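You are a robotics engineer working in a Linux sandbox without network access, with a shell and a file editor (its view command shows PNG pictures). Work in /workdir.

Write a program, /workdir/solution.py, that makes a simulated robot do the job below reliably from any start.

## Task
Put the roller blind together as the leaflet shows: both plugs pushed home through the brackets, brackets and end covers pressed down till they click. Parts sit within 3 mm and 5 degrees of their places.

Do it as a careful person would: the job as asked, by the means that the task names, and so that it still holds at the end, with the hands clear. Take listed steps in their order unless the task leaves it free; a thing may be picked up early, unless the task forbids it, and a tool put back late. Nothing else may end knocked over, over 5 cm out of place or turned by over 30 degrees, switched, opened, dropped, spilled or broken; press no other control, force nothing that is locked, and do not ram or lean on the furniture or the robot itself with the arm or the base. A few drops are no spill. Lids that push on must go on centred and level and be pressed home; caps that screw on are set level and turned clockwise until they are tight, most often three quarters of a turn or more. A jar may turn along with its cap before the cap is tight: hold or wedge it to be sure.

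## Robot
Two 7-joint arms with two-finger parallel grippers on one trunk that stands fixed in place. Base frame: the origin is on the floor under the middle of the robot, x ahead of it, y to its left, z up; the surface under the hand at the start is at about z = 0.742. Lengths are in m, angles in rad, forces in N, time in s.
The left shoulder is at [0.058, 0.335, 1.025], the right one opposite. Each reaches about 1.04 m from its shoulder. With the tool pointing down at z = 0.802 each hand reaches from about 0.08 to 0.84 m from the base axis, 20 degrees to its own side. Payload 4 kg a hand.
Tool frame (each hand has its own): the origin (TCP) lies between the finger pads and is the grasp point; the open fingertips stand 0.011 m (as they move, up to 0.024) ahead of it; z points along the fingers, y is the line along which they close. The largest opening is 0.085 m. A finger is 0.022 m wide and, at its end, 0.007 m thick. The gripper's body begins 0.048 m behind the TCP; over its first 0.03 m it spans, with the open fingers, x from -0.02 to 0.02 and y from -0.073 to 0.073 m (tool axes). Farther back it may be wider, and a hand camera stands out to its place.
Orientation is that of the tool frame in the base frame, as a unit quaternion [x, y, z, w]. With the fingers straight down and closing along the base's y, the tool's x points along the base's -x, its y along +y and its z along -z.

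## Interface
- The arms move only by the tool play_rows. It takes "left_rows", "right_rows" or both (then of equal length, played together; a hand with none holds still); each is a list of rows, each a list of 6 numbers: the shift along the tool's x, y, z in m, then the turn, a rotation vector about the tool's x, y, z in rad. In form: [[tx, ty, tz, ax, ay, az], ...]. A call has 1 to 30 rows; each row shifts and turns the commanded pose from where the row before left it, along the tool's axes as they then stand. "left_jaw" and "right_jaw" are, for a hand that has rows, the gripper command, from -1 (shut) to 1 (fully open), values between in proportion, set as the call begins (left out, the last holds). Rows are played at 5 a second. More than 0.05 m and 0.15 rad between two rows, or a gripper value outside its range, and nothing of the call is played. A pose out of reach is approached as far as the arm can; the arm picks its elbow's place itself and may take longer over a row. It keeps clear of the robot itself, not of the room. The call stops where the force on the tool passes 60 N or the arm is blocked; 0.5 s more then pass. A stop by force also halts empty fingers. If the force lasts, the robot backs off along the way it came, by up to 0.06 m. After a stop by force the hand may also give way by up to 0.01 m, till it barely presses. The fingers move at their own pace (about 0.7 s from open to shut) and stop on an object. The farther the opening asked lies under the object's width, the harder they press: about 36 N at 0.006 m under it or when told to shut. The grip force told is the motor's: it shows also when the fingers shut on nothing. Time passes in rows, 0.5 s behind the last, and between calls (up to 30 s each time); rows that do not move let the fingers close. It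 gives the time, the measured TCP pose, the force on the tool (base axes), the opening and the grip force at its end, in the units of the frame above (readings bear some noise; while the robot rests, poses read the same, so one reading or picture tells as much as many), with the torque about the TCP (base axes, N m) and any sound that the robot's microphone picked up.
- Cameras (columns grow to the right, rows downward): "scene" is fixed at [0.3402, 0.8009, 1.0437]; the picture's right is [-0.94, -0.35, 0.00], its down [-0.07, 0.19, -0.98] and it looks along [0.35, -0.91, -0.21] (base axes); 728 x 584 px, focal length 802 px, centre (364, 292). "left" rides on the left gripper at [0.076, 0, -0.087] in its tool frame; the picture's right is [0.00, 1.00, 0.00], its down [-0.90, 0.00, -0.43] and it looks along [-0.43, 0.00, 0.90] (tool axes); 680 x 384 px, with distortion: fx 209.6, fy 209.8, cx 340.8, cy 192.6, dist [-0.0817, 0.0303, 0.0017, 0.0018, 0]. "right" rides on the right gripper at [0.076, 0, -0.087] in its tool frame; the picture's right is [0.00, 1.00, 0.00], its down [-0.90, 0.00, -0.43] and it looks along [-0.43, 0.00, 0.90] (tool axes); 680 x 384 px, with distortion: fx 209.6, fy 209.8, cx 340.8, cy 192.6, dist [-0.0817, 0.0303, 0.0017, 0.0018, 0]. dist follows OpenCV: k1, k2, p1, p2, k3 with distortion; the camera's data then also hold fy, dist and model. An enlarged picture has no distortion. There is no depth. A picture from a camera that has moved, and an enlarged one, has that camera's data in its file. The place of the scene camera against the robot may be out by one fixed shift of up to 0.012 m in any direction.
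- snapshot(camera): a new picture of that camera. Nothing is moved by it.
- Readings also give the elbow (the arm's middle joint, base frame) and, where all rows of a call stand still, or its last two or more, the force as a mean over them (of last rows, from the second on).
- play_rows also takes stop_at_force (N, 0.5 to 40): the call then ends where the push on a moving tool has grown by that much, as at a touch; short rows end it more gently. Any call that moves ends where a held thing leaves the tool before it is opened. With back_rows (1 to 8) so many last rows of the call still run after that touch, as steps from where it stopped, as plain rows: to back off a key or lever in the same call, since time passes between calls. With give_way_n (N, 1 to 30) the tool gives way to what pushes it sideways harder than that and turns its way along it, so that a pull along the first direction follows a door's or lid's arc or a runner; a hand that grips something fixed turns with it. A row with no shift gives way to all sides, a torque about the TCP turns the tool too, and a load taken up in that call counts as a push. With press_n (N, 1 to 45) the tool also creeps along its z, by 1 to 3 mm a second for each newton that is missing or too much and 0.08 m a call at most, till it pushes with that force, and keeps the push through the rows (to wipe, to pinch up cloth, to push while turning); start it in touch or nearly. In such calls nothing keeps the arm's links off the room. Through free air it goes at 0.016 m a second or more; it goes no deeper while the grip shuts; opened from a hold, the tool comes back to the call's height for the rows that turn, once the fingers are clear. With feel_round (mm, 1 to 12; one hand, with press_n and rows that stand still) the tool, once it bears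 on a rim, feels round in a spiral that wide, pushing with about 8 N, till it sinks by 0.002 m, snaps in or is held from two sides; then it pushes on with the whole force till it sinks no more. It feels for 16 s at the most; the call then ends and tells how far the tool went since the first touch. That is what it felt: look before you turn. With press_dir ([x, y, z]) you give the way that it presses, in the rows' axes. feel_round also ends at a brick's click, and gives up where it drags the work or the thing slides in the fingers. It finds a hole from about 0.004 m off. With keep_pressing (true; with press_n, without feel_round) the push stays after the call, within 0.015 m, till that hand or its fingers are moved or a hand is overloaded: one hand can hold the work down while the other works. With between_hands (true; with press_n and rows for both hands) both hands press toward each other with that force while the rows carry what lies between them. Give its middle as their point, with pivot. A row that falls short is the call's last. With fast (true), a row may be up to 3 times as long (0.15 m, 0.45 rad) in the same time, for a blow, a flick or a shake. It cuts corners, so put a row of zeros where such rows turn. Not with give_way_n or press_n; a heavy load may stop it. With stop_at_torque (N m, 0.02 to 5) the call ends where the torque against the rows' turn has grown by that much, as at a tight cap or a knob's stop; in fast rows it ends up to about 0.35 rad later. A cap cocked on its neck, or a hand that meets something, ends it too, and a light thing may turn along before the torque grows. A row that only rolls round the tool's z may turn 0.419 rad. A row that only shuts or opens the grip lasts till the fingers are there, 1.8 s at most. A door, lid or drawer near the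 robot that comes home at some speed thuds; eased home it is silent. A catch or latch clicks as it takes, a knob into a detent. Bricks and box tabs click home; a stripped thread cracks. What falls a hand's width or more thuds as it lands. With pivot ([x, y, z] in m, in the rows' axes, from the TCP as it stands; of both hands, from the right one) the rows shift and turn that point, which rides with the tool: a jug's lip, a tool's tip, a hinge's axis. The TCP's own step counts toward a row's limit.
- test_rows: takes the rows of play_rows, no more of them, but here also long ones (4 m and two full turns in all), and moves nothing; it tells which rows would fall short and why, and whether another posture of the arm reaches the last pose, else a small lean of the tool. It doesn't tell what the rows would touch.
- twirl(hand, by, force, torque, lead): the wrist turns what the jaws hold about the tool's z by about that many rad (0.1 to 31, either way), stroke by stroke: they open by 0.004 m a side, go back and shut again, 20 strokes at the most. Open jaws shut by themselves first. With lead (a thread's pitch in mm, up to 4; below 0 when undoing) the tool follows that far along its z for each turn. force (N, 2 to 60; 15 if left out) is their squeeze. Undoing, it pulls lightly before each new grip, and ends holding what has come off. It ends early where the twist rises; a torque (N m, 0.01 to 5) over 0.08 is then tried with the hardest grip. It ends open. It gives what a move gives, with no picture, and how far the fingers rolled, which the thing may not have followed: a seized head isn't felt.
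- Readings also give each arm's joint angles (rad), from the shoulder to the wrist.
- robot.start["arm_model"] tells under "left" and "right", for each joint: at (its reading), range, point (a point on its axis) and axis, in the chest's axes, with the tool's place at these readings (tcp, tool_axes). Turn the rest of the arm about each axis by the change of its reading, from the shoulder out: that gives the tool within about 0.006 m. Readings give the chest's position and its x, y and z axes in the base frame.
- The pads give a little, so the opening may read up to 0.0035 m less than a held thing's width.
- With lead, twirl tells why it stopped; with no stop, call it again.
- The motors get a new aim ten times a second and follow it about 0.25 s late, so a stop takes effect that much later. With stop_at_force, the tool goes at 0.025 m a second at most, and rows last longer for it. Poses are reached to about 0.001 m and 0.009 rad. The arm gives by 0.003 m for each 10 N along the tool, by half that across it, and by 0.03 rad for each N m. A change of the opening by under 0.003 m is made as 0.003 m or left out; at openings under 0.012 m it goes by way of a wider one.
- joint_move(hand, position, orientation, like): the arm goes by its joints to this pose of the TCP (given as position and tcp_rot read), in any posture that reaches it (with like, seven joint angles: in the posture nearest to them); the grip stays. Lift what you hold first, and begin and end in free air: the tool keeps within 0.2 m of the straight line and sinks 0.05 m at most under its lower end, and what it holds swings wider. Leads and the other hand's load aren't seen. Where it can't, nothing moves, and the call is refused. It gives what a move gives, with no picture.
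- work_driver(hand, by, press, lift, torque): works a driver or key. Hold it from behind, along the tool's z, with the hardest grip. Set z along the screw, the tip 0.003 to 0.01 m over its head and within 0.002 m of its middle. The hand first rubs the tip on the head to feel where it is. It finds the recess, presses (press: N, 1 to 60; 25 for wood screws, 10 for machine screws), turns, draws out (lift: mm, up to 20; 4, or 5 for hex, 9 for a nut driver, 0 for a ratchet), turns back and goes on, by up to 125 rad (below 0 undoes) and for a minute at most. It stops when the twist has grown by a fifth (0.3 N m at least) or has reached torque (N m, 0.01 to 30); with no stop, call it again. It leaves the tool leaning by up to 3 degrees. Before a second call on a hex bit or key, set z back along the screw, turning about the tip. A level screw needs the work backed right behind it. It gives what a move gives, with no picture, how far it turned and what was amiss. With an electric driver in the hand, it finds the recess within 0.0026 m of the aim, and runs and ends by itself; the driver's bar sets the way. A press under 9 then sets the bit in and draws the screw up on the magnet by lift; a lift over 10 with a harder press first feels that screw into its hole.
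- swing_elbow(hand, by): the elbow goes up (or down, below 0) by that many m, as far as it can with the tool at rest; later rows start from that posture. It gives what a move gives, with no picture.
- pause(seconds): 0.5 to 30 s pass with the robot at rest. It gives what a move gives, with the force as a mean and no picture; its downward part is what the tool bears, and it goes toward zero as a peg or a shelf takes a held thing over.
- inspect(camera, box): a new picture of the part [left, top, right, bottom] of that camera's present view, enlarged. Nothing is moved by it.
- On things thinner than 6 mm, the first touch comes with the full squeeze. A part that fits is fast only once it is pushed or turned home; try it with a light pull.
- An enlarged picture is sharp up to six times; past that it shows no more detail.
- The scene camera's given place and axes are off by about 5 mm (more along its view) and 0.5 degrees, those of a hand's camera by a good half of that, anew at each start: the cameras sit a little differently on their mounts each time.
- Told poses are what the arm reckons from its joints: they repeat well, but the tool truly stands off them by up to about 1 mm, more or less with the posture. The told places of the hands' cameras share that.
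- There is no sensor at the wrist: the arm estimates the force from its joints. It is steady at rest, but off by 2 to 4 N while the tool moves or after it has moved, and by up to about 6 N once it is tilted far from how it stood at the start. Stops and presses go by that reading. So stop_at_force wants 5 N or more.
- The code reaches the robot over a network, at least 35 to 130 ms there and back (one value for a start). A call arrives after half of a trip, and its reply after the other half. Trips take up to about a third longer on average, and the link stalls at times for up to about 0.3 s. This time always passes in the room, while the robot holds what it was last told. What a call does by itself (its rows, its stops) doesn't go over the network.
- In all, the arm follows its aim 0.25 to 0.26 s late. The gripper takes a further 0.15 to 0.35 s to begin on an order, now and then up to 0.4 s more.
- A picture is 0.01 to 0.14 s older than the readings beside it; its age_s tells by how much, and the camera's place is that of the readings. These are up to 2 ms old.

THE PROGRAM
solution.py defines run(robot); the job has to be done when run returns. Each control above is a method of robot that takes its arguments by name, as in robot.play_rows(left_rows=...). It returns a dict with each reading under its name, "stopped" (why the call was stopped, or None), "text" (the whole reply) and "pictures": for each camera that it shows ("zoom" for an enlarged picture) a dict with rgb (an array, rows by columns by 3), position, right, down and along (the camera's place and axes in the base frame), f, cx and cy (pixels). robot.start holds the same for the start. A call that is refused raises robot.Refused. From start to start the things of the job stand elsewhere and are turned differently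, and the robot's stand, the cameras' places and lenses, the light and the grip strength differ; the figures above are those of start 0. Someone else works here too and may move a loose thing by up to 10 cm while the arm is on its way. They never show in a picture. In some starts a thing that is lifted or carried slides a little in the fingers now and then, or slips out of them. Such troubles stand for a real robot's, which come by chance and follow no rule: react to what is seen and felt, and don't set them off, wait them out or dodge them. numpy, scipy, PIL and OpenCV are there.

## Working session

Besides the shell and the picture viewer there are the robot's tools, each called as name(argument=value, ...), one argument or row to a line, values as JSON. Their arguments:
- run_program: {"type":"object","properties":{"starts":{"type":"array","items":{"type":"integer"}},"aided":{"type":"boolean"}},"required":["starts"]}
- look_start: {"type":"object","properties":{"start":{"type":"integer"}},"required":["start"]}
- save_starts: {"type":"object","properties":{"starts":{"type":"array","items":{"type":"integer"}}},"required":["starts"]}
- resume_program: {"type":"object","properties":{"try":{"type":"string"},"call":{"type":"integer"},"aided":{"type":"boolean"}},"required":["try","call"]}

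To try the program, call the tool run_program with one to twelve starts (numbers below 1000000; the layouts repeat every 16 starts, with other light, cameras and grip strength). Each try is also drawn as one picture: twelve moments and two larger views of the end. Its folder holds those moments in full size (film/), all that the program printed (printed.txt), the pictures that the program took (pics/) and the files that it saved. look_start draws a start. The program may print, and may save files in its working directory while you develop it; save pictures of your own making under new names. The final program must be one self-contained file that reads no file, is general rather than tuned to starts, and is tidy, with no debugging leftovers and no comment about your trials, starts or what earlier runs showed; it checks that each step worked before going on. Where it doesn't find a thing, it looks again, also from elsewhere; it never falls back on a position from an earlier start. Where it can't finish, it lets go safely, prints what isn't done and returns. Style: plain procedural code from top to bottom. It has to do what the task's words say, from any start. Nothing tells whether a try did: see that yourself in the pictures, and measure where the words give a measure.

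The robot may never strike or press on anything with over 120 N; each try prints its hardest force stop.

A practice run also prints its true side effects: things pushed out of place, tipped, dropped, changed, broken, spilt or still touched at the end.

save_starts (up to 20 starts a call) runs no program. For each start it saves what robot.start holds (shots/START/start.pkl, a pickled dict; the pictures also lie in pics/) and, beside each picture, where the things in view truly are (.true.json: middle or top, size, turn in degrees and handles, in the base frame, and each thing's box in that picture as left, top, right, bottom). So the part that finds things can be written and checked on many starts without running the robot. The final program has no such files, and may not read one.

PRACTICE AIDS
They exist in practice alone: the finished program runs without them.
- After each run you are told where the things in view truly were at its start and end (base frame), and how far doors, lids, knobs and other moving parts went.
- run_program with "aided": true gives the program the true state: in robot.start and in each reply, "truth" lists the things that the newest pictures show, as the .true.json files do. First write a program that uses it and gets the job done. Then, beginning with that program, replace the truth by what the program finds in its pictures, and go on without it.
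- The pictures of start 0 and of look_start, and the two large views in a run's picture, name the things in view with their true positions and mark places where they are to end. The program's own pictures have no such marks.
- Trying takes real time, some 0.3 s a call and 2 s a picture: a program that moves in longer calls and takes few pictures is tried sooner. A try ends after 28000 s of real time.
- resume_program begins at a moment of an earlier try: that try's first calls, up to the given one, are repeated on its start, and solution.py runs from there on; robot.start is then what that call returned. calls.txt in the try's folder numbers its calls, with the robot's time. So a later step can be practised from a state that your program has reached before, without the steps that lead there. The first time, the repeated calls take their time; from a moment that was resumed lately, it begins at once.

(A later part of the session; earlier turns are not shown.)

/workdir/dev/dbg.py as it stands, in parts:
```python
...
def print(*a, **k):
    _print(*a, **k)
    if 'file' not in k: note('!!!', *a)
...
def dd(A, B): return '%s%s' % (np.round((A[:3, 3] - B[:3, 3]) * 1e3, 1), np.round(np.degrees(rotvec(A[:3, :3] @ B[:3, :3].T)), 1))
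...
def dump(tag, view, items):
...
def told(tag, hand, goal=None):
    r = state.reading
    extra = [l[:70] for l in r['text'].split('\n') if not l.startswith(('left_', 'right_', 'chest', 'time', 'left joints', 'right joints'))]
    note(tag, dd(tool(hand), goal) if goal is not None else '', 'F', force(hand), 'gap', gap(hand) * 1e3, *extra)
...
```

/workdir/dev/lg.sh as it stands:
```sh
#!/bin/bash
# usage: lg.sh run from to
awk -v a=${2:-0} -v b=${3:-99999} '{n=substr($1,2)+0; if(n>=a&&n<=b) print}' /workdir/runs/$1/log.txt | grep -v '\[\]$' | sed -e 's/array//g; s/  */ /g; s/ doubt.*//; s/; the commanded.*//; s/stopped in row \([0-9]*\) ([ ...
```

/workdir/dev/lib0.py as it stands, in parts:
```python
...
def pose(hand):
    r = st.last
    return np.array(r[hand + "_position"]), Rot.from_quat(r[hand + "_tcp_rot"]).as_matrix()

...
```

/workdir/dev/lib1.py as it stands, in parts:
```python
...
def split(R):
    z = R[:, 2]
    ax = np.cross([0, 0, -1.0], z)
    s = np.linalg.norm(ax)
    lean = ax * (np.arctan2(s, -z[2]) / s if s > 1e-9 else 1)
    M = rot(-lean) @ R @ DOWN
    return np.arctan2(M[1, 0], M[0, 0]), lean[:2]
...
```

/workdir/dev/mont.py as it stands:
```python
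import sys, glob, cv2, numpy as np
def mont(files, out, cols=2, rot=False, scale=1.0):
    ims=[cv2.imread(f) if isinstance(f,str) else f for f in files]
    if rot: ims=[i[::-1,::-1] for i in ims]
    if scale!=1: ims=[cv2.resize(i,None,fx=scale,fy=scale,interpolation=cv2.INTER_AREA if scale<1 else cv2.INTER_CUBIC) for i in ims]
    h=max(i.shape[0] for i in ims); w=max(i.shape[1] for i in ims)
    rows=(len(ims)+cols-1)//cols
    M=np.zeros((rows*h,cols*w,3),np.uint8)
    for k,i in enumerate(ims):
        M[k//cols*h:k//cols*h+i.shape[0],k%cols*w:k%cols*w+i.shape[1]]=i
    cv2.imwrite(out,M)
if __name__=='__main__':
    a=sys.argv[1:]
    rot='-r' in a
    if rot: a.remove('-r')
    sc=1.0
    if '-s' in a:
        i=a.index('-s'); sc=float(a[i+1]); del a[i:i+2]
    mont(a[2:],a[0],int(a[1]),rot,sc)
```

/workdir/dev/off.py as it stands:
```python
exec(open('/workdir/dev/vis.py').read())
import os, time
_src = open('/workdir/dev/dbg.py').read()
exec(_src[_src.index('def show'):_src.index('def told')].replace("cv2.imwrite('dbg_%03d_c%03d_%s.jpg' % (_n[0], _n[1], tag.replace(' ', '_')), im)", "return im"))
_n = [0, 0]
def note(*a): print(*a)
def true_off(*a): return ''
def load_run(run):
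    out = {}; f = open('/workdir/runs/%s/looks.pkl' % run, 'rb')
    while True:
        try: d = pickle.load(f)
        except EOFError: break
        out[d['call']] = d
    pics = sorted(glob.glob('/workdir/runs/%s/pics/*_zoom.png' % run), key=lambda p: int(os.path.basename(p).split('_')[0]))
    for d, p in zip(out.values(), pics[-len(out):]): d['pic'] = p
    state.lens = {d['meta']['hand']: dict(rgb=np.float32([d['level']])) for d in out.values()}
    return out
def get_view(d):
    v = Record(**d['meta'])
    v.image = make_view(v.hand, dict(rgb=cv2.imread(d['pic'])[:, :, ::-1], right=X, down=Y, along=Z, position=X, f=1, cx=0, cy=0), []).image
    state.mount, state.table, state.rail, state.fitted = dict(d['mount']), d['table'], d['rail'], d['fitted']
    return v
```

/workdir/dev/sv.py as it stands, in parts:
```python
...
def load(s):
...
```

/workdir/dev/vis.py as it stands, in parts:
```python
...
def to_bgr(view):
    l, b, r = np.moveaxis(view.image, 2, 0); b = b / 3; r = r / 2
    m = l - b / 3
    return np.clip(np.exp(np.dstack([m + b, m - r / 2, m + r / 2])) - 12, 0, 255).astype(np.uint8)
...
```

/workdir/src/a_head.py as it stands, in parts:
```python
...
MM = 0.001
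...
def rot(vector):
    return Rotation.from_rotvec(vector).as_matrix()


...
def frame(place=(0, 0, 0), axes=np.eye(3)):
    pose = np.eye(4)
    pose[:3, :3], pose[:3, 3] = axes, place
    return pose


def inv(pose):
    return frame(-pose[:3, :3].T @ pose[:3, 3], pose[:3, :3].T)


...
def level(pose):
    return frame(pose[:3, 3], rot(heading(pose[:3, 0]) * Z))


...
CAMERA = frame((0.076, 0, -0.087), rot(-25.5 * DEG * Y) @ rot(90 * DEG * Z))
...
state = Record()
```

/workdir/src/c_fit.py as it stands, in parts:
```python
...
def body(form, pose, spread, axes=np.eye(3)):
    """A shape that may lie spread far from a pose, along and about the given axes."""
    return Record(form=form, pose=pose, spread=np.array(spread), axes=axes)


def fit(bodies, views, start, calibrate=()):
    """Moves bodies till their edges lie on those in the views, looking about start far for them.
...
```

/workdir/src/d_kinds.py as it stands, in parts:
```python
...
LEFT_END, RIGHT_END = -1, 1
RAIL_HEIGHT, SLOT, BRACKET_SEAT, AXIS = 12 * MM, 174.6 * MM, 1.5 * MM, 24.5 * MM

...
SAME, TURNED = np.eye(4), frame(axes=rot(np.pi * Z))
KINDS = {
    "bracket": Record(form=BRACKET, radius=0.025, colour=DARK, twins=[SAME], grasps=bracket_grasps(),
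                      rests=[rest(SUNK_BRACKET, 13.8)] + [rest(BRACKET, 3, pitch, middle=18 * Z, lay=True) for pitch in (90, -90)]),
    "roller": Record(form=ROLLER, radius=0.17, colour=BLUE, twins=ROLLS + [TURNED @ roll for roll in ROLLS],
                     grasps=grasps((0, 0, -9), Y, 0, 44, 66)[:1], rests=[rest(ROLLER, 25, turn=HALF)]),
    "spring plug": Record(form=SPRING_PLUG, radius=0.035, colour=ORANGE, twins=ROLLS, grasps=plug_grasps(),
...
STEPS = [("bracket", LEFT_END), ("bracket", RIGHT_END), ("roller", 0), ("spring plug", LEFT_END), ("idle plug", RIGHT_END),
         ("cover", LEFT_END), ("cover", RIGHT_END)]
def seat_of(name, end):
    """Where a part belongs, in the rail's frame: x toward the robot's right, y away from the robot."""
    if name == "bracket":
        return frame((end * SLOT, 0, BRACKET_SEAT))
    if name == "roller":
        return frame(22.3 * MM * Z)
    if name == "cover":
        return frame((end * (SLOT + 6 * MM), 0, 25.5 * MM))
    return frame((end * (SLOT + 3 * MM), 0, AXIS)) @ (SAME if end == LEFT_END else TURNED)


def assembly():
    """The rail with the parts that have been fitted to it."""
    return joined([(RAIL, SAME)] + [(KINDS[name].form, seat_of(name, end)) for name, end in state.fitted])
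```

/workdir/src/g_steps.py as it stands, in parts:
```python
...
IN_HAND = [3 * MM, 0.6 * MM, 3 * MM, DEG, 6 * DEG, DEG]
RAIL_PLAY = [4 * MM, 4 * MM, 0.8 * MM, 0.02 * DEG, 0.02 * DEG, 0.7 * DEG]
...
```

View /workdir/runs/018_start2/film.png

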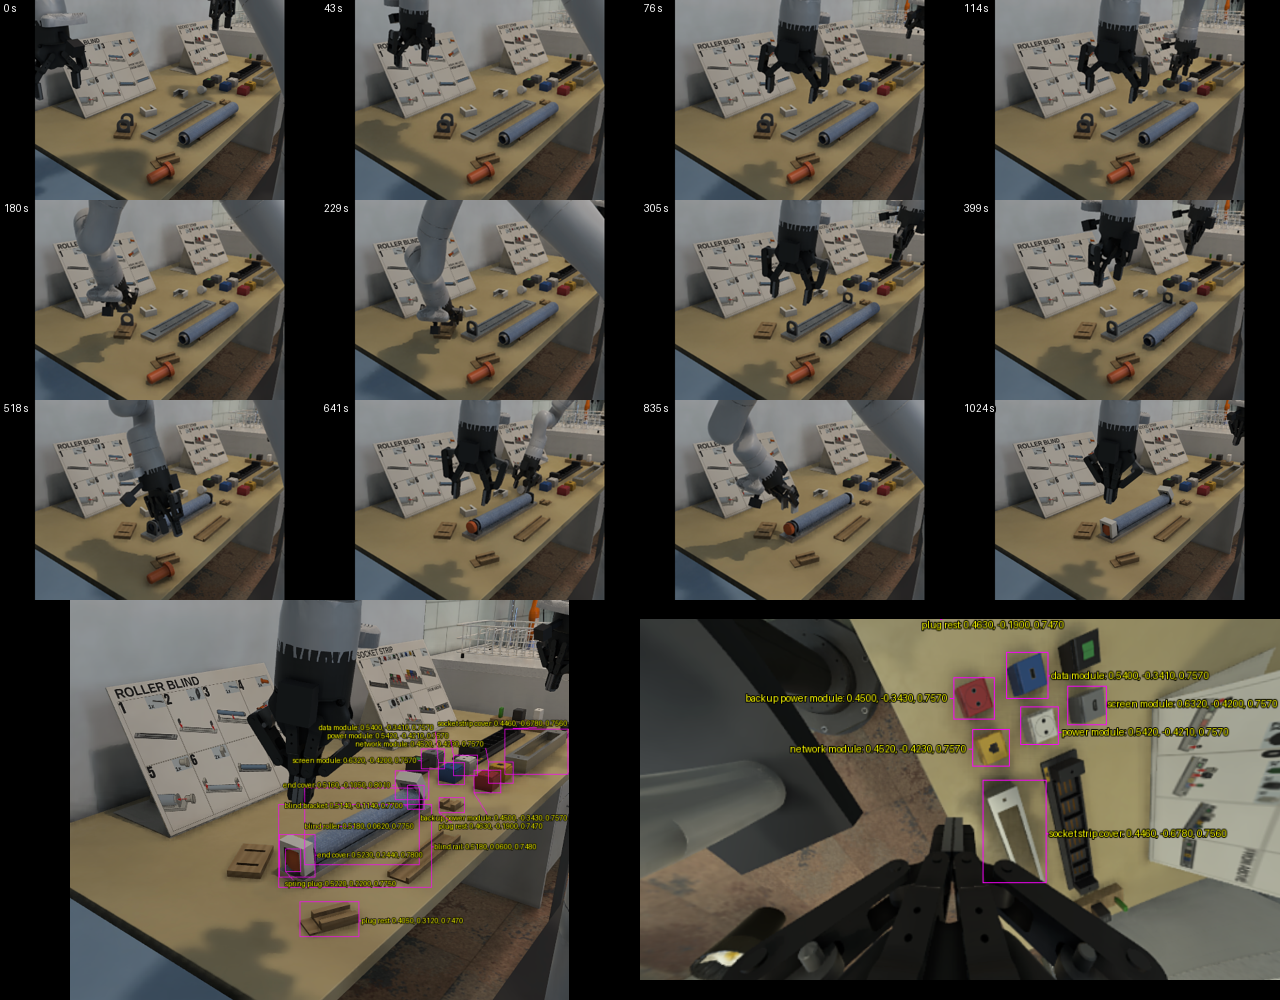

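```bash
cd /workdir && cat > dev/tr.py <<'E'
import sys, pickle, numpy as np
np.set_printoptions(suppress=True, precision=1, linewidth=200)
f = open('/workdir/runs/%s/looks.pkl' % sys.argv[1], 'rb'); last=None
lo, hi = (int(sys.argv[2]), int(sys.argv[3])) if len(sys.argv) > 3 else (0, 1e9)
while True:
    try: d = pickle.load(f)
    except EOFError: break
    T = d['truth']
    if not T or not lo <= d['call'] <= hi: continue
    r = [t for t in T if t['name'] == 'blind rail']
    if not r: continue
    r = r[0]; a = np.radians(r['yaw']); R = np.array([[np.cos(a), np.sin(a), 0], [-np.sin(a), np.cos(a), 0], [0, 0, 1]])
    s = 'rail %s %s est %s |' % (np.array(r['centre']) * 1e3, r['yaw'], d['rail'][:3, 3] * 1e3)
    for t in T:
        p = R @ (np.array(t['centre']) - r['centre']) * 1e3
        if t is not r and abs(p[1]) < 20 and abs(p[0]) < 230: s += ' %s %s t%s' % (t['name'].split()[0 if 'plug' in t['name'] else 1][:4], p[[0, 2]], t['tilt'])
    if s != last: print(d['call'], s)
    last = s
E
python3 dev/tr.py 018_start2; W=190 dev/lg.sh 018_start2 240 345 | grep -v 'left ' | head -60
```

```text
224 rail [518.  53. 748.] -91.0 est [519.1  53.2 750.4] | roll [ 0. 25.] t72 brac [-175.1   22. ] t0 brac [174.  22.] t0
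239 rail [518.  53. 748.] -91.0 est [519.1  53.2 750.4] | roll [ 0. 25.] t72 spri [-225.1   33. ] t109 brac [-175.1   22. ] t0 brac [174.  22.] t0
246 rail [518.  53. 748.] -91.0 est [519.4  53.8 751.5] | roll [ 0. 25.] t72 spri [-213.1   28. ] t109 brac [-175.1   22. ] t0 brac [174.  22.] t0
278 rail [518.  46. 748.] -92.0 est [519.2  53.9 751.4] | roll [-1. 26.] t75 spri [-156.1   27. ] t109 brac [-174.1   22. ] t0 brac [174.1  22. ] t0
284 rail [518.  46. 748.] -92.0 est [518.8  55.5 751.4] | roll [-1. 26.] t75 spri [-156.1   27. ] t109 brac [-174.1   22. ] t0 brac [174.1  22. ] t0
299 rail [518.  46. 748.] -92.0 est [518.8  55.5 751.4] | roll [-1. 26.] t75 spri [-156.1   27. ] t109 idle [204.1  33. ] t11 brac [-174.1   22. ] t0 brac [174.1  22. ] t0
303 rail [518.  50. 748.] -92.0 est [518.6  55.5 750.4] | roll [ 0. 26.] t75 spri [-156.1   27. ] t109 idle [194.1  27. ] t11 brac [-174.1   22. ] t0 brac [174.1  22. ] t0
343 rail [518.  60. 748.] -91.0 est [518.   55.6 750.1] | roll [ 1. 27.] t75 spri [-156.   26.] t111 idle [175.1  27. ] t12 brac [-174.   22.] t0 brac [174.1  22. ] t0
350 rail [518.  60. 748.] -91.0 est [518.1  55.2 750.1] | roll [ 1. 27.] t75 spri [-156.   26.] t111 idle [175.1  27. ] t12 brac [-174.   22.] t0 brac [174.1  22. ] t0
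384 rail [518.  60. 748.] -91.0 est [518.1  55.2 750.1] | roll [ 1. 27.] t75 spri [-156.   26.] t111 idle [175.1  27. ] t12 brac [-174.   22.] t0 brac [174.1  22. ] t0 cove [-177.   91.] t2
391 rail [518.  60. 748.] -91.0 est [518.4  60.3 751.9] | roll [ 1. 27.] t75 spri [-156.   26.] t111 idle [175.1  27. ] t12 brac [-174.   22.] t0 brac [174.1  22. ] t0 cove [-181.   78.] t2
394 rail [518.  60. 748.] -91.0 est [518.6  60.8 752.2] | roll [ 1. 27.] t75 spri [-156.   26.] t111 idle [175.1  27. ] t12 brac [-174.   22.] t0 brac [174.1  22. ] t0 cove [-181.   79.] t0
402 rail [518.  60. 748.] -91.0 est [518.5  60.7 752.1] | roll [ 0. 27.] t75 spri [-156.   26.] t111 idle [175.1  27. ] t12 brac [-175.   22.] t0 brac [174.1  22. ] t0 cove [-182.   33.] t1
410 rail [518.  60. 748.] -91.0 est [518.3  60.  752. ] | roll [ 0. 27.] t75 spri [-157.   26.] t111 idle [175.1  27. ] t12 brac [-175.   22.] t0 brac [174.1  22. ] t0 cove [-181.   33.] t4
421 rail [518.  60. 748.] -91.0 est [518.4  60.9 752. ] | roll [ 0. 27.] t76 spri [-156.   27.] t111 idle [175.1  27. ] t12 brac [-175.   22.] t0 brac [174.1  22. ] t0 cove [-181.1   32. ] t5
428 rail [518.  60. 748.] -91.0 est [518.6  59.6 753.2] | roll [ 0. 27.] t76 spri [-156.   27.] t111 idle [175.1  27. ] t12 brac [-175.   22.] t0 brac [174.1  22. ] t0 cove [-181.1   32. ] t5
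444 rail [518.  60. 748.] -91.0 est [518.6  59.6 753.2] | roll [ 0. 27.] t76 spri [-156.   27.] t111 idle [175.1  27. ] t12 brac [-175.   22.] t0 brac [174.1  22. ] t0 cove [-181.1   32. ] t5 cove [182. 100.] t0
451 rail [518.  60. 748.] -91.0 est [519.   60.7 752.2] | roll [ 0. 27.] t76 spri [-156.   27.] t111 idle [175.1  27. ] t12 brac [-175.   22.] t0 brac [174.1  22. ] t0 cove [-181.1   32. ] t5 cove [181.1  82. ] t2
457 rail [518.  60. 748.] -91.0 est [519.4  62.1 750.9] | roll [ 0. 27.] t76 spri [-156.   27.] t111 idle [175.1  27. ] t12 brac [-175.   22.] t0 brac [174.1  22. ] t0 cove [-181.1   32. ] t5 cove [181.1  80. ] t2
464 rail [518.  60. 748.] -91.0 est [519.5  63.  750.5] | roll [ 0. 27.] t76 spri [-156.   27.] t111 idle [175.1  27. ] t12 brac [-175.   22.] t0 brac [174.1  22. ] t0 cove [-181.1   32. ] t5 cove [179.1  79. ] t2
471 rail [518.  60. 748.] -91.0 est [519.8  66.5 749.8] | roll [ 0. 27.] t76 spri [-156.   27.] t111 idle [175.1  27. ] t12 brac [-175.   22.] t0 brac [174.1  22. ] t0 cove [-181.1   32. ] t5 cove [176.1  79. ] t1
478 rail [518.  60. 748.] -91.0 est [519.7  67.2 749.5] | roll [ 0. 27.] t76 spri [-156.   27.] t111 idle [175.1  27. ] t12 brac [-175.   22.] t0 brac [174.1  22. ] t0 cove [-181.1   32. ] t5 cove [175.1  63. ] t1
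486 rail [518.  60. 748.] -91.0 est [519.1  67.2 749.6] | roll [ 0. 27.] t76 spri [-156.   27.] t111 idle [174.1  27. ] t12 brac [-175.   22.] t0 brac [174.1  22. ] t0 cove [-181.1   32. ] t5 cove [168.  54.] t29
496 rail [518.  60. 748.] -91.0 est [518.6  67.5 750.4] | roll [-2. 27.] t77 spri [-160.   27.] t111 idle [172.  27.] t15 brac [-177.   22.] t5 brac [174.  22.] t0 cove [-184.1   32. ] t4 cove [165.  53.] t33
[240 549s] measure 0.83 0.81 held [-0. 0.5 -0.2][-0.1 -0.1 0.4] rail [-0.9 0.7 1.2][0. 0. 0.4]
[247 554s] measure 0.84 0.83 held [ 0.2 -0.2 -0.3][-0.1 -0.1 -0.2] rail [-0.2 0.1 -0.2][-0. -0. 0.]
[252 561s] fed F [-0.9 -1.7 0.7] gap 38.7
[252 561s] [-52.3 0.12 -0.06]
[257 571s] backing [ 0.2 -0.5 0.7][-0. 0. 0.2] F [-0.6 -0.4 0. ] gap 43.7
[258 574s] press 6 F [-0.2 5.7 1. ] gap 38.7
[259 577s] press 9 F [0. 8.1 0.7] gap 38.7
[260 580s] press 9 F [0.9 8.8 0.5] gap 38.7
[261 583s] press 12 F [ 0.9 11. -0.7] gap 38.7
[262 586s] press 15 F [ 1.3 15. 0.5] gap 38.7
[263 589s] press 18 F [ 1.1 17.4 0.5] gap 38.7
[264 592s] press 21 F [ 0.7 8.6 -1.4] gap 38.7
[265 595s] press 21 F [ 0.4 20. -0.3] gap 38.7
[266 598s] press 21 F [ 1.1 20.6 -0.7] gap 38.7
[267 602s] eased F [ 0.8 1. -1.5] gap 38.7
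[268 603s] [ 6.86 -0.39 -0.61]
[279 617s] seated 0.32 0.60 [-1.8 0.8 -4.2][-0.1 7.5 -7.2] clicks 2
[279 617s] CHECKPOINT ('spring plug', -1)
[284 628s] refind idle plug right 0.78 [ 0.7 -1.1 -0.5][-0.2 -0. 0.2] true[ 1.6 -0.2 1.7]
[284 628s] plan idle plug right 1 cost 0.15 pick 0.10 None
[288 637s] refind idle plug right 0.86 [-0.5 -0.9 -1.1][ 0.5 -0.1 -0.1] true[ 1.1 -1.2 0.6]
[290 641s] down [-0.2 0.1 -0.9][ 0.1 0.1 -0.1] F [0. 0.5 0.5] gap 56.1
[291 642s] grip [-0.2 0.1 -0.7][ 0.1 0.1 -0.1] F [0.1 0.6 0.7] gap 38.4
[300 663s] measure 0.73 0.53 held [-1.1 -0.2 1.9][ 0.2 0.4 -0.1] rail [-0.6 -0. -1.1][-0. 0. -0.1]
[304 666s] measure 0.68 0.58 held [ 0. -0.1 0.1][ 0. -0.7 0.5] rail [-0.2 0.1 -0.2][-0. -0. 0.1]
[309 672s] fed F [-1.6 -3. -5.3] gap 38.1
[309 672s] [25.62 -0.29 -0.01]
[315 683s] backing [0.2 0.1 0.5][ 0.1 -0.1 0.1] F [ 1.3 -0.6 1.3] gap 44.0
[316 686s] press 6 F [-1.7 -6.1 -4.2] gap 38.1
[317 689s] press 9 F [-1.9 -8.7 -4. ] gap 38.1
[318 692s] press 12 F [ -2.4 -12.1 -1.7] gap 38.1
[319 695s] press 15 F [ -2.1 -14.9 -2.1] gap 38.1
[320 698s] press 18 F [ -1.8 -17.6 -2.4] gap 38.1
[321 701s] press 21 F [ -1.5 -20.8 -1.3] gap 38.1
[322 704s] press 24 F [ -1.6 -24.3 -0.8] gap 38.1
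[323 707s] press 27 F [ -0.1 -27. 0.6] gap 38.1
[324 710s] press 27 F [ -0.1 -26.8 0.3] gap 38.1
[325 713s] press 30 F [ -1.1 -29.7 -0.4] gap 38.1
[326 716s] press 33 F [ -0.9 -32.3 0.1] gap 38.1
[327 719s] press 36 F [ 0.6 -35.5 -0.4] gap 38.1
[328 722s] press 39 F [ 0.3 -38.8 0.1] gap 38.1
[329 725s] press 42 F [ 1. -41. -4.9] gap 38.1
[330 728s] press 45 F [ -2.8 -43.3 -0.2] gap 38.1
[331 731s] press 45 F [ -2.5 -44.7 0.1] gap 38.1
[332 735s] eased F [ 0.2 -1.2 -4.6] gap 38.1
[333 736s] [-4.69 -0.69 -0.77]
[344 750s] seated 0.73 0.59 [-0.2 -0.2 0.4][ 0.1 2.9 -0.2] clicks 2
[344 750s] CHECKPOINT ('idle plug', 1)
```

```bash
cd /workdir && cd runs/018_start2 && python3 ../../dev/mont.py /tmp/m.jpg 2 pics/392_zoom.png pics/398_zoom.png pics/412_zoom.png pics/415_zoom.png pics/438_zoom.png pics/439_zoom.png; ls pics | tail -50 | grep png | tr '\n' ' '; W=150 ../../dev/lg.sh 016_start2 0 200 | grep -A8 'fed' | head -40
```

```text
439_zoom.png 446_zoom.png 447_zoom.png 454_zoom.png 455_zoom.png 466_zoom.png 467_zoom.png 473_zoom.png 478_zoom.png 490_zoom.png 491_zoom.png 497_zoom.png 498_zoom.png 503_zoom.png 504_zoom.png 510_zoom.png 511_zoom.png 517_zoom.png 518_zoom.png 525_zoom.png 526_zoom.png 533_zoom.png 534_zoom.png 543_zoom.png 544_zoom.png [74 202s] fed F [-2. -1. 7.] gap 43.7
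[74 202s] [0.39 0.28 1.08]
[75 205s] press 10 F [-2.9 -0.4 9.5] gap 43.7
[75 205s] [0.39 0.35 0.98]
[76 207s] * play_rows heard: snap
[76 207s] press 16 F [-3.9 0. 15.6] gap 43.7 heard: snap
[76 207s] [0.42 0.19 0.08]
[81 211s] seated 0.87 0.88 [0. 0.1 0. ][-0.1 0.2 0.4] clicks 1
[81 211s] CHECKPOINT ('bracket', -1)
--
[118 261s] fed F [-1.4 0.1 0.4] gap 43.1 stop9: touch
[118 261s] [-0.03 -0.22 5.83]
[119 263s] press 10 F [-3.5 2.3 9.8] gap 43.1
[119 263s] [0.55 0.03 6.35]
[120 265s] * play_rows heard: snap
[120 265s] press 16 F [-0.9 1.2 5. ] gap 43.1 heard: snap
[120 265s] [ 0.76 0.33 -0.94]
[125 269s] seated 0.82 0.94 [ 0. 0.1 -0.1][0.2 0.2 0.4] clicks 2
[125 269s] CHECKPOINT ('bracket', 1)
```

View /tmp/m.jpg

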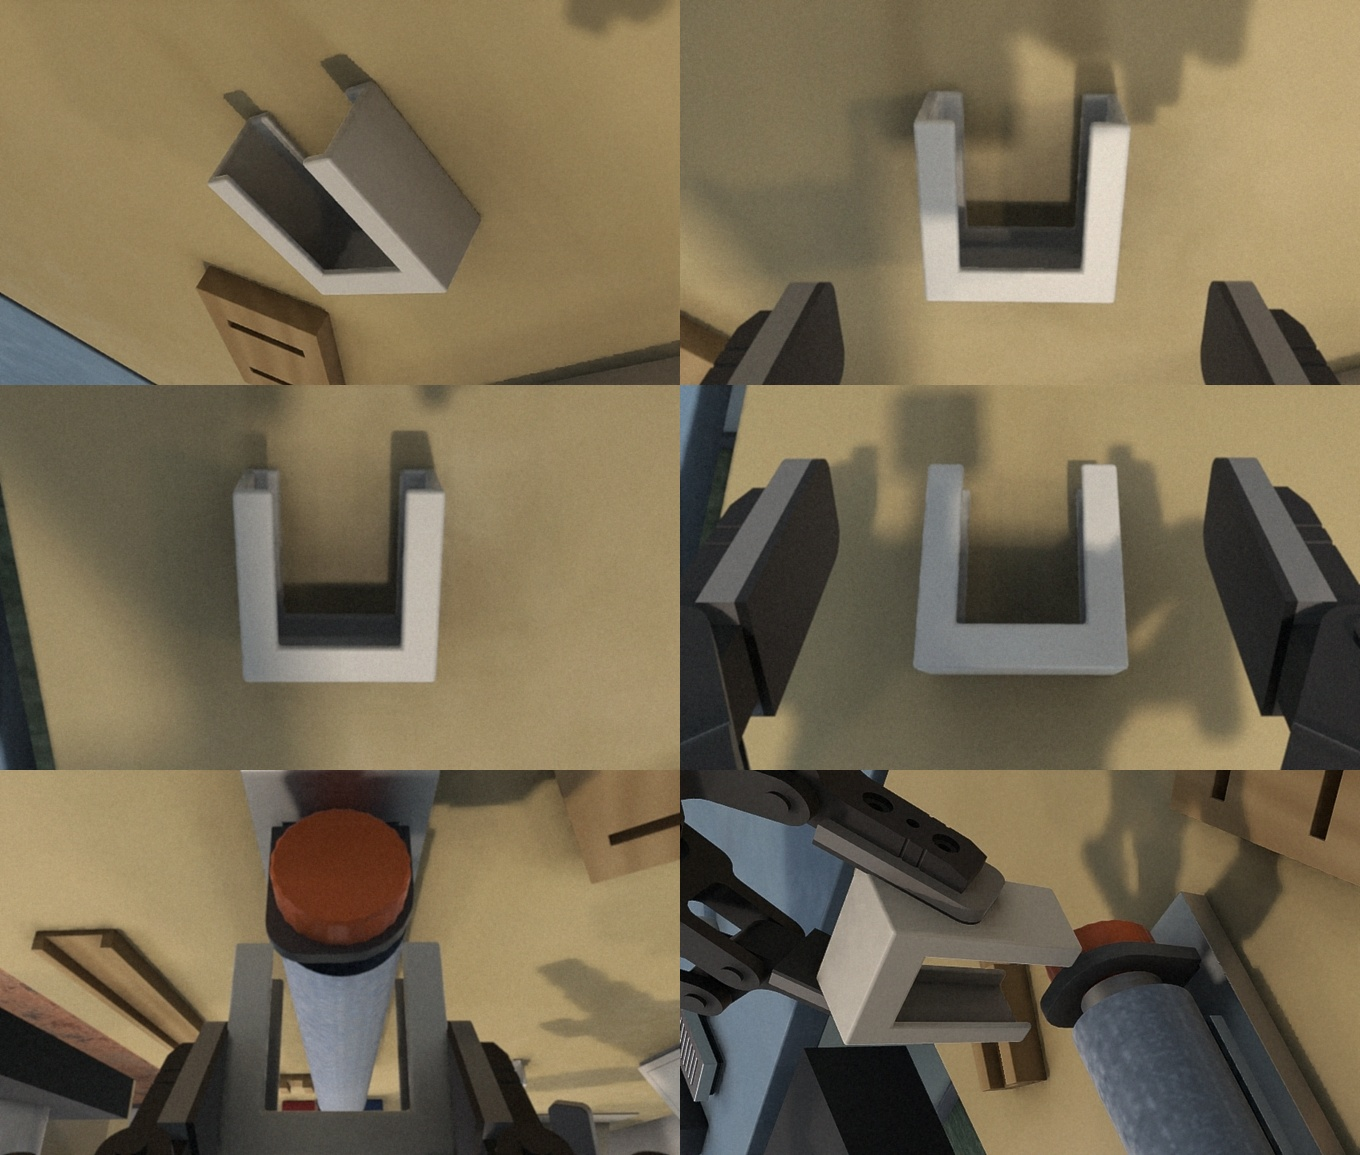

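```bash
cd /workdir && head -5 runs/018_start2/calls.txt | cut -c1-200; grep -n -B2 -A2 '750\.' runs/018_start2/calls.txt | cut -c1-160 | head; tail -3 runs/018_start2/calls.txt | cut -c1-160
```

```text
1 11.0 s joint_move
2 19.9 s joint_move
3 20.0 s inspect
4 20.1 s inspect
5 22.2 s joint_move
340-340 745.5 s joint_move
341-341 749.6 s joint_move
342:342 750.5 s play_rows
343:343 750.6 s inspect
344:344 750.7 s inspect
345-345 752.0 s play_rows
346-346 760.9 s joint_move
499 1016.6 s joint_move
500 1017.6 s play_rows
501 1023.9 s joint_move
```

```bash
cd /workdir && python3 - <<'E'
import re
s=open('src/d_kinds.py').read()
s=s.replace('''        return frame(22.3 * MM * Z)
''','''        left, right = (AXIS if plug in state.fitted else CRADLE for plug in STEPS[3:5])
        return frame((left + right) / 2 * Z, rot((left - right) / (2 * SLOT) * Y))
''')
s=s.replace('RAIL_HEIGHT, SLOT, BRACKET_SEAT, AXIS = 12 * MM, 174.6 * MM, 1.5 * MM, 24.5 * MM','RAIL_HEIGHT, SLOT, BRACKET_SEAT, CRADLE, AXIS = 12 * MM, 174.6 * MM, 1.5 * MM, 22.3 * MM, 24.5 * MM')
open('src/d_kinds.py','w').write(s)
E
cat > dev/t9.py <<'E'
exec(open('/workdir/dev/off.py').read())
R = load_run('018_start2')
ims=[]
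calls=[c for c in R if c-1 in R and R[c]['grip']]
for c in calls:
    a, b = get_view(R[c-1]), get_view(R[c]); hand, name, pose = R[c]['grip']
    T=R[c]['truth']; tr=[t for t in T if t['name']=='blind rail'][0]
    rail0=level(state.rail); rail0[2,3]=state.table+RAIL_HEIGHT
    out=[]
    for dx in (0,-4,4):
        bodies=[body(KINDS[name].form, pose, IN_HAND, a.told[:3,:3]@CAMERA[:3,:3].T), body(assembly(), rail0@frame(dx*MM*X), RAIL_PLAY)]
        fit(bodies,[a,b],2*MM); out.append(bodies)
    print(c,name,' | '.join('%.2f %.2f %s'%(p.share,r.share,((r.pose[:3,3]-tr['centre'])*1e3-[0,0,3]).round(1)) for p,r in out), dd(inv(out[0][1].pose)@out[0][0].pose, SAME))
    if c in (458,):
        best=max(out,key=lambda o:o[1].share); ims+=[dump('m',v,best) for v in (a,b)]+[to_bgr(v) for v in (a,b)]
mont(ims,'/tmp/m.jpg',2)
E
python3 dev/t9.py
```

```text
240 spring plug 0.83 0.81 [1.4 0.8 0.5] | 0.72 0.60 [0.5 2.4 0.2] | 0.83 0.46 [ 0.6 -4.1  0.5] [-246.6    1.1   29.2][ 0.   0.  -0.7]
247 spring plug 0.84 0.83 [1.1 0.9 0.2] | 0.81 0.48 [1.  4.9 0.4] | 0.83 0.47 [ 0.6 -4.8  0.3] [-234.9   -0.2   25.1][0.  0.1 0.5]
300 idle plug 0.73 0.52 [ 0.5  9.6 -0.8] | 0.73 0.49 [ 0.5 13.3 -0.9] | 0.72 0.58 [ 0.2  5.6 -1.1] [221.9   0.3  29.6][  -0.5   -0.3 -179.8]
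304 idle plug 0.67 0.58 [ 0.1  5.6 -0.9] | 0.67 0.53 [ 0.6  9.6 -0.6] | 0.73 0.84 [ 0.1 -0.4 -1. ] [208.6  -0.   24.6][ -1.4   0.3 179.4]
385 cover 0.49 0.68 [ 0.5 -0.6  0.3] | 0.54 0.76 [ 0.5 -0.2  0.4] | 0.52 0.60 [ 0.3 -7.4  0.4] [-180.4    0.6   94.7][  3.8  -0.  178.6]
392 cover 0.72 0.72 [ 0.5 -0.9 -0. ] | 0.71 0.72 [ 0.5 -0.8 -0. ] | 0.65 0.64 [ 0.5 -1.1 -0.2] [-181.1   -0.3   75.6][   3.1   -0.1 -179.4]
395 cover 0.69 0.73 [ 0.5 -0.6  0. ] | 0.71 0.54 [0.5 1.3 0.3] | 0.69 0.73 [ 0.5 -0.6 -0. ] [-180.8   -0.6   76.8][   1.     0.4 -179.4]
403 cover 0.74 0.74 [-0.4 -1.1 -0.1] | 0.74 0.61 [-0.1 -0.   0.2] | 0.74 0.74 [-0.4 -1.1 -0.1] [-181.3   -0.2   31.2][   2.8    0.3 -178.8]
445 cover 0.73 0.64 [ 1.6  0.8 -1.8] | 0.72 0.57 [ 1.8  5.7 -1.8] | 0.73 0.65 [ 1.4 -4.8 -2. ] [181.9   0.7  97.4][ 0.3 -1.   0.4]
452 cover 0.77 0.65 [ 1.3  1.4 -1.8] | 0.77 0.58 [ 1.5  7.  -1.7] | 0.76 0.65 [ 1.3  1.1 -1.8] [181.2   0.1  79.6][0.1 1.7 0.2]
458 cover 0.77 0.62 [ 1.4  1.7 -1.7] | 0.78 0.58 [ 1.7  7.3 -1.5] | 0.77 0.63 [ 1.4  1.  -1.6] [180.5   0.4  77.4][ 0.   0.5 -0.2]
465 cover 0.76 0.57 [ 1.7  7.1 -1.6] | 0.76 0.58 [ 1.7  7.4 -1.6] | 0.75 0.63 [ 1.4  0.9 -1.8] [184.8  -0.4  76.3][ 0.1  1.2 -0.2]
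472 cover 0.76 0.57 [ 1.6  7.4 -1.7] | 0.76 0.54 [ 1.7 12.1 -2. ] | 0.76 0.57 [ 1.5  6.  -2.1] [182.1  -0.   76.9][-0.1 -0.3  0. ]
479 cover 0.73 0.58 [ 0.9  7.6 -1.6] | 0.74 0.53 [ 1.3 13.  -1.8] | 0.73 0.54 [ 1.   5.8 -1.8] [181.2  -0.2  60.1][0.3 1.1 0.1]
```

View /tmp/m.jpg

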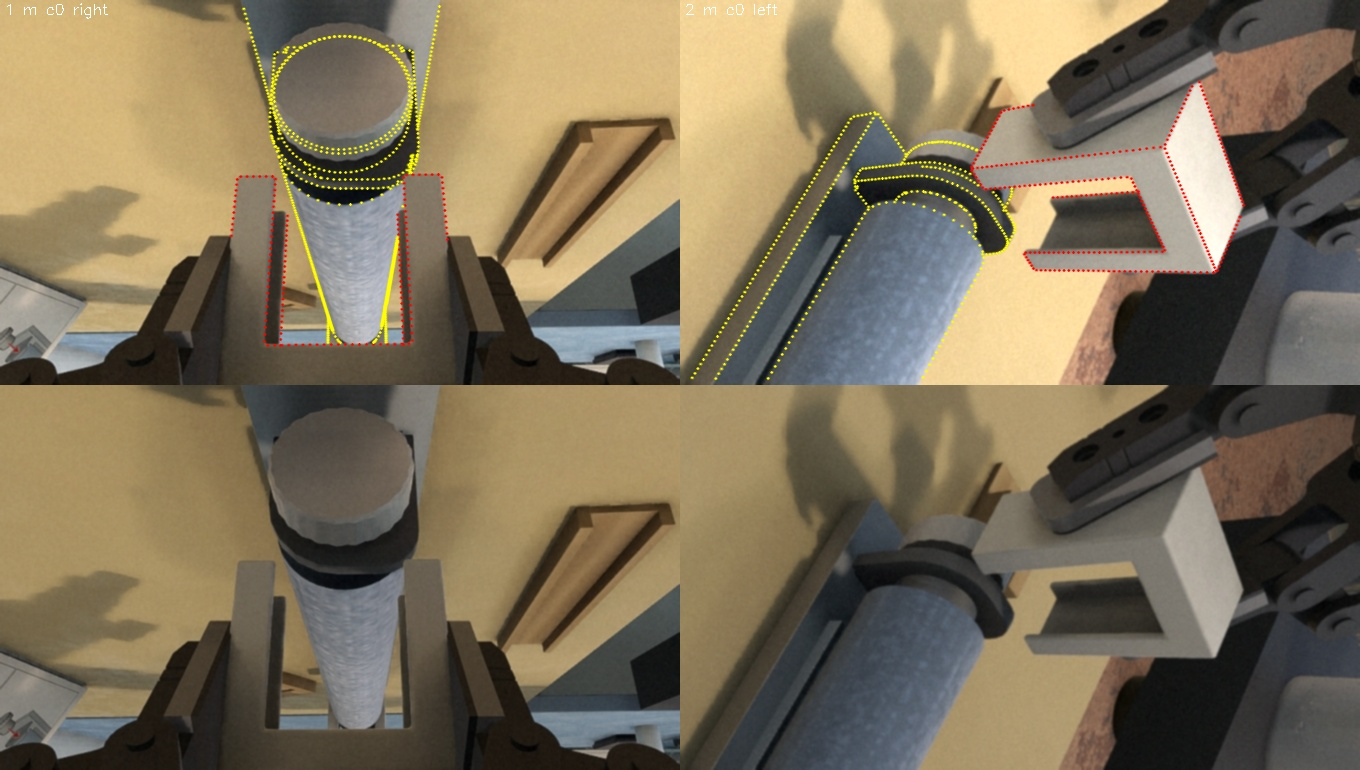

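```bash
cd /workdir && W=190 dev/lg.sh 018_start2 255 335 | grep 'left '; W=190 dev/lg.sh 017_start2 250 340 | grep -v press | head -50
```

```text
[258 574s] left 51.4 [-47.97 0.08 -0.13] back [-0.1 -3.4 -0.1][-0.1 0.1 0. ] [-1.5 -6.1 0.6]
[259 577s] left 46.9 [-41.94 0.18 -0.38] back [ 0. -5. -0.1][-0.2 0. -0. ] [-2.1 -7.1 1.7]
[260 580s] left 46.8 [-41.64 0.26 -0.38] back [ 0. -5.2 -0.1][-0.2 0. -0. ] [-2.1 -7.6 1.7]
[261 583s] left 46.6 [-39.69 0.66 -0.22] back [ 0.4 -6.9 0. ][-0.3 0. -0.2] [-1.8 -9.8 2.5]
[262 586s] left 46.1 [-37.48 0.34 -0.52] back [ 0.7 -8.6 0.1][-0.3 0. -0. ] [ -2.6 -12.5 3.2]
[263 589s] left 45.5 [-34.64 0.44 -0.87] back [ 0.8 -10.9 0.3][-0.6 0.1 -0.2] [ -3.4 -14.5 4.4]
[264 592s] left 3.0 [ 4.32 -0.19 -0.43] back [ 0.1 -7.3 0.1][-0.5 0.2 0. ] [ -3. -11.9 2.3]
[265 595s] left -1.3 [13.13 0.27 -0.7 ] back [ 1. -11.9 0.6][-0.7 0.1 0. ] [ -3.6 -18.3 4.4]
[266 598s] left -1.2 [13.59 0.17 -0.74] back [ 1.1 -12.4 0.6][-0.7 0.1 0. ] [ -3.6 -19.1 4.1]
[267 602s] left -1.2 [ 4.52 -0.26 -0.54] back [ 0.3 -3.3 0.9][-0.7 -0.1 -0.2] [-1.4 -7.3 3.1]
[316 686s] left 24.0 [23.28 0.07 -0.06] back [0.2 0.7 0.2][0. 0. 0.] [1.4 2.1 1.1]
[317 689s] left 23.8 [22.11 -0.2 0.13] back [0.1 1.7 0. ][0. 0. 0.] [1.2 3.1 1.1]
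[318 692s] left 24.1 [19.93 0.57 -0.1 ] back [ 0.4 4.2 -0.2][0.1 0.1 0. ] [1. 6.7 2.3]
[319 695s] left 23.9 [17.69 0.87 -0.25] back [0.9 6.2 0. ][0.2 0.1 0.2] [1.2 9. 2.6]
[320 698s] left 23.7 [15.4 1.36 -0.37] back [ 0.7 8.3 -0.2][0.2 0.1 0.2] [ 1.7 12. 3.1]
[321 701s] left 23.4 [13.28 1.28 -0.41] back [ 0.9 10.1 -0.2][0.3 0.2 0.2] [ 1.5 14.4 3.1]
[322 704s] left 23.5 [11.44 1.61 -0.26] back [ 0.7 12. 0. ][0.4 0.1 0.3] [ 1.7 17.2 3.9]
[323 707s] left 19.1 [ 5.25 1.78 -0.28] back [ 0.9 13.8 -0.2][0.5 0.2 0.3] [ 1.9 19.1 4.5]
[324 710s] left 18.8 [ 5.03 1.8 -0.36] back [ 0.9 13.8 -0.2][0.7 0.3 0.3] [ 2. 19.1 4.3]
[325 713s] left 18.2 [ 2.62 2.13 -0.72] back [ 1. 15.6 -0.1][0.7 0.2 0.2] [ 1.8 21.9 5.3]
[326 716s] left 17.7 [-0.27 2.26 -1.04] back [ 1. 17.9 0. ][0.9 0.4 0.3] [ 1.7 25.3 5.9]
[327 719s] left 17.2 [-3.35 2.38 -1.51] back [ 1.1 20.5 -0.3][1. 0.5 0.3] [ 1. 29.2 6.6]
[328 722s] left 15.9 [-6.96 2.47 -2.17] back [ 1.3 22.8 -0.1][1.2 0.4 0.5] [ 0.8 31.7 7.3]
[329 725s] left 12.3 [-11.74 2.66 -3.19] back [ 1.3 24. -0.1][1.5 0.5 0.5] [ 1. 33.9 7.8]
[330 728s] left -2.6 [-28.96 2.41 -1.58] back [ 2.3 26.3 0.1][1.6 0.3 0.5] [ 2.1 36.6 6.6]
[331 731s] left -2.9 [-30.21 2.16 -1.51] back [ 2.4 27.3 0. ][1.9 0.2 0.5] [ 2.2 37.8 6.3]
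[332 735s] left -2.4 [-4.12 -0.83 -0.52] back [0. 1.7 0.3][ 1. -0. 0.2] [0.3 1.2 0.3]
```

```bash
cd /workdir && cd runs/018_start2 && python3 ../../dev/mont.py /tmp/m.jpg 2 pics/322_zoom.png pics/339_zoom.png pics/342_zoom.png pics/343_zoom.png pics/385_zoom.png pics/386_zoom.png
```

```text
(no output)
```

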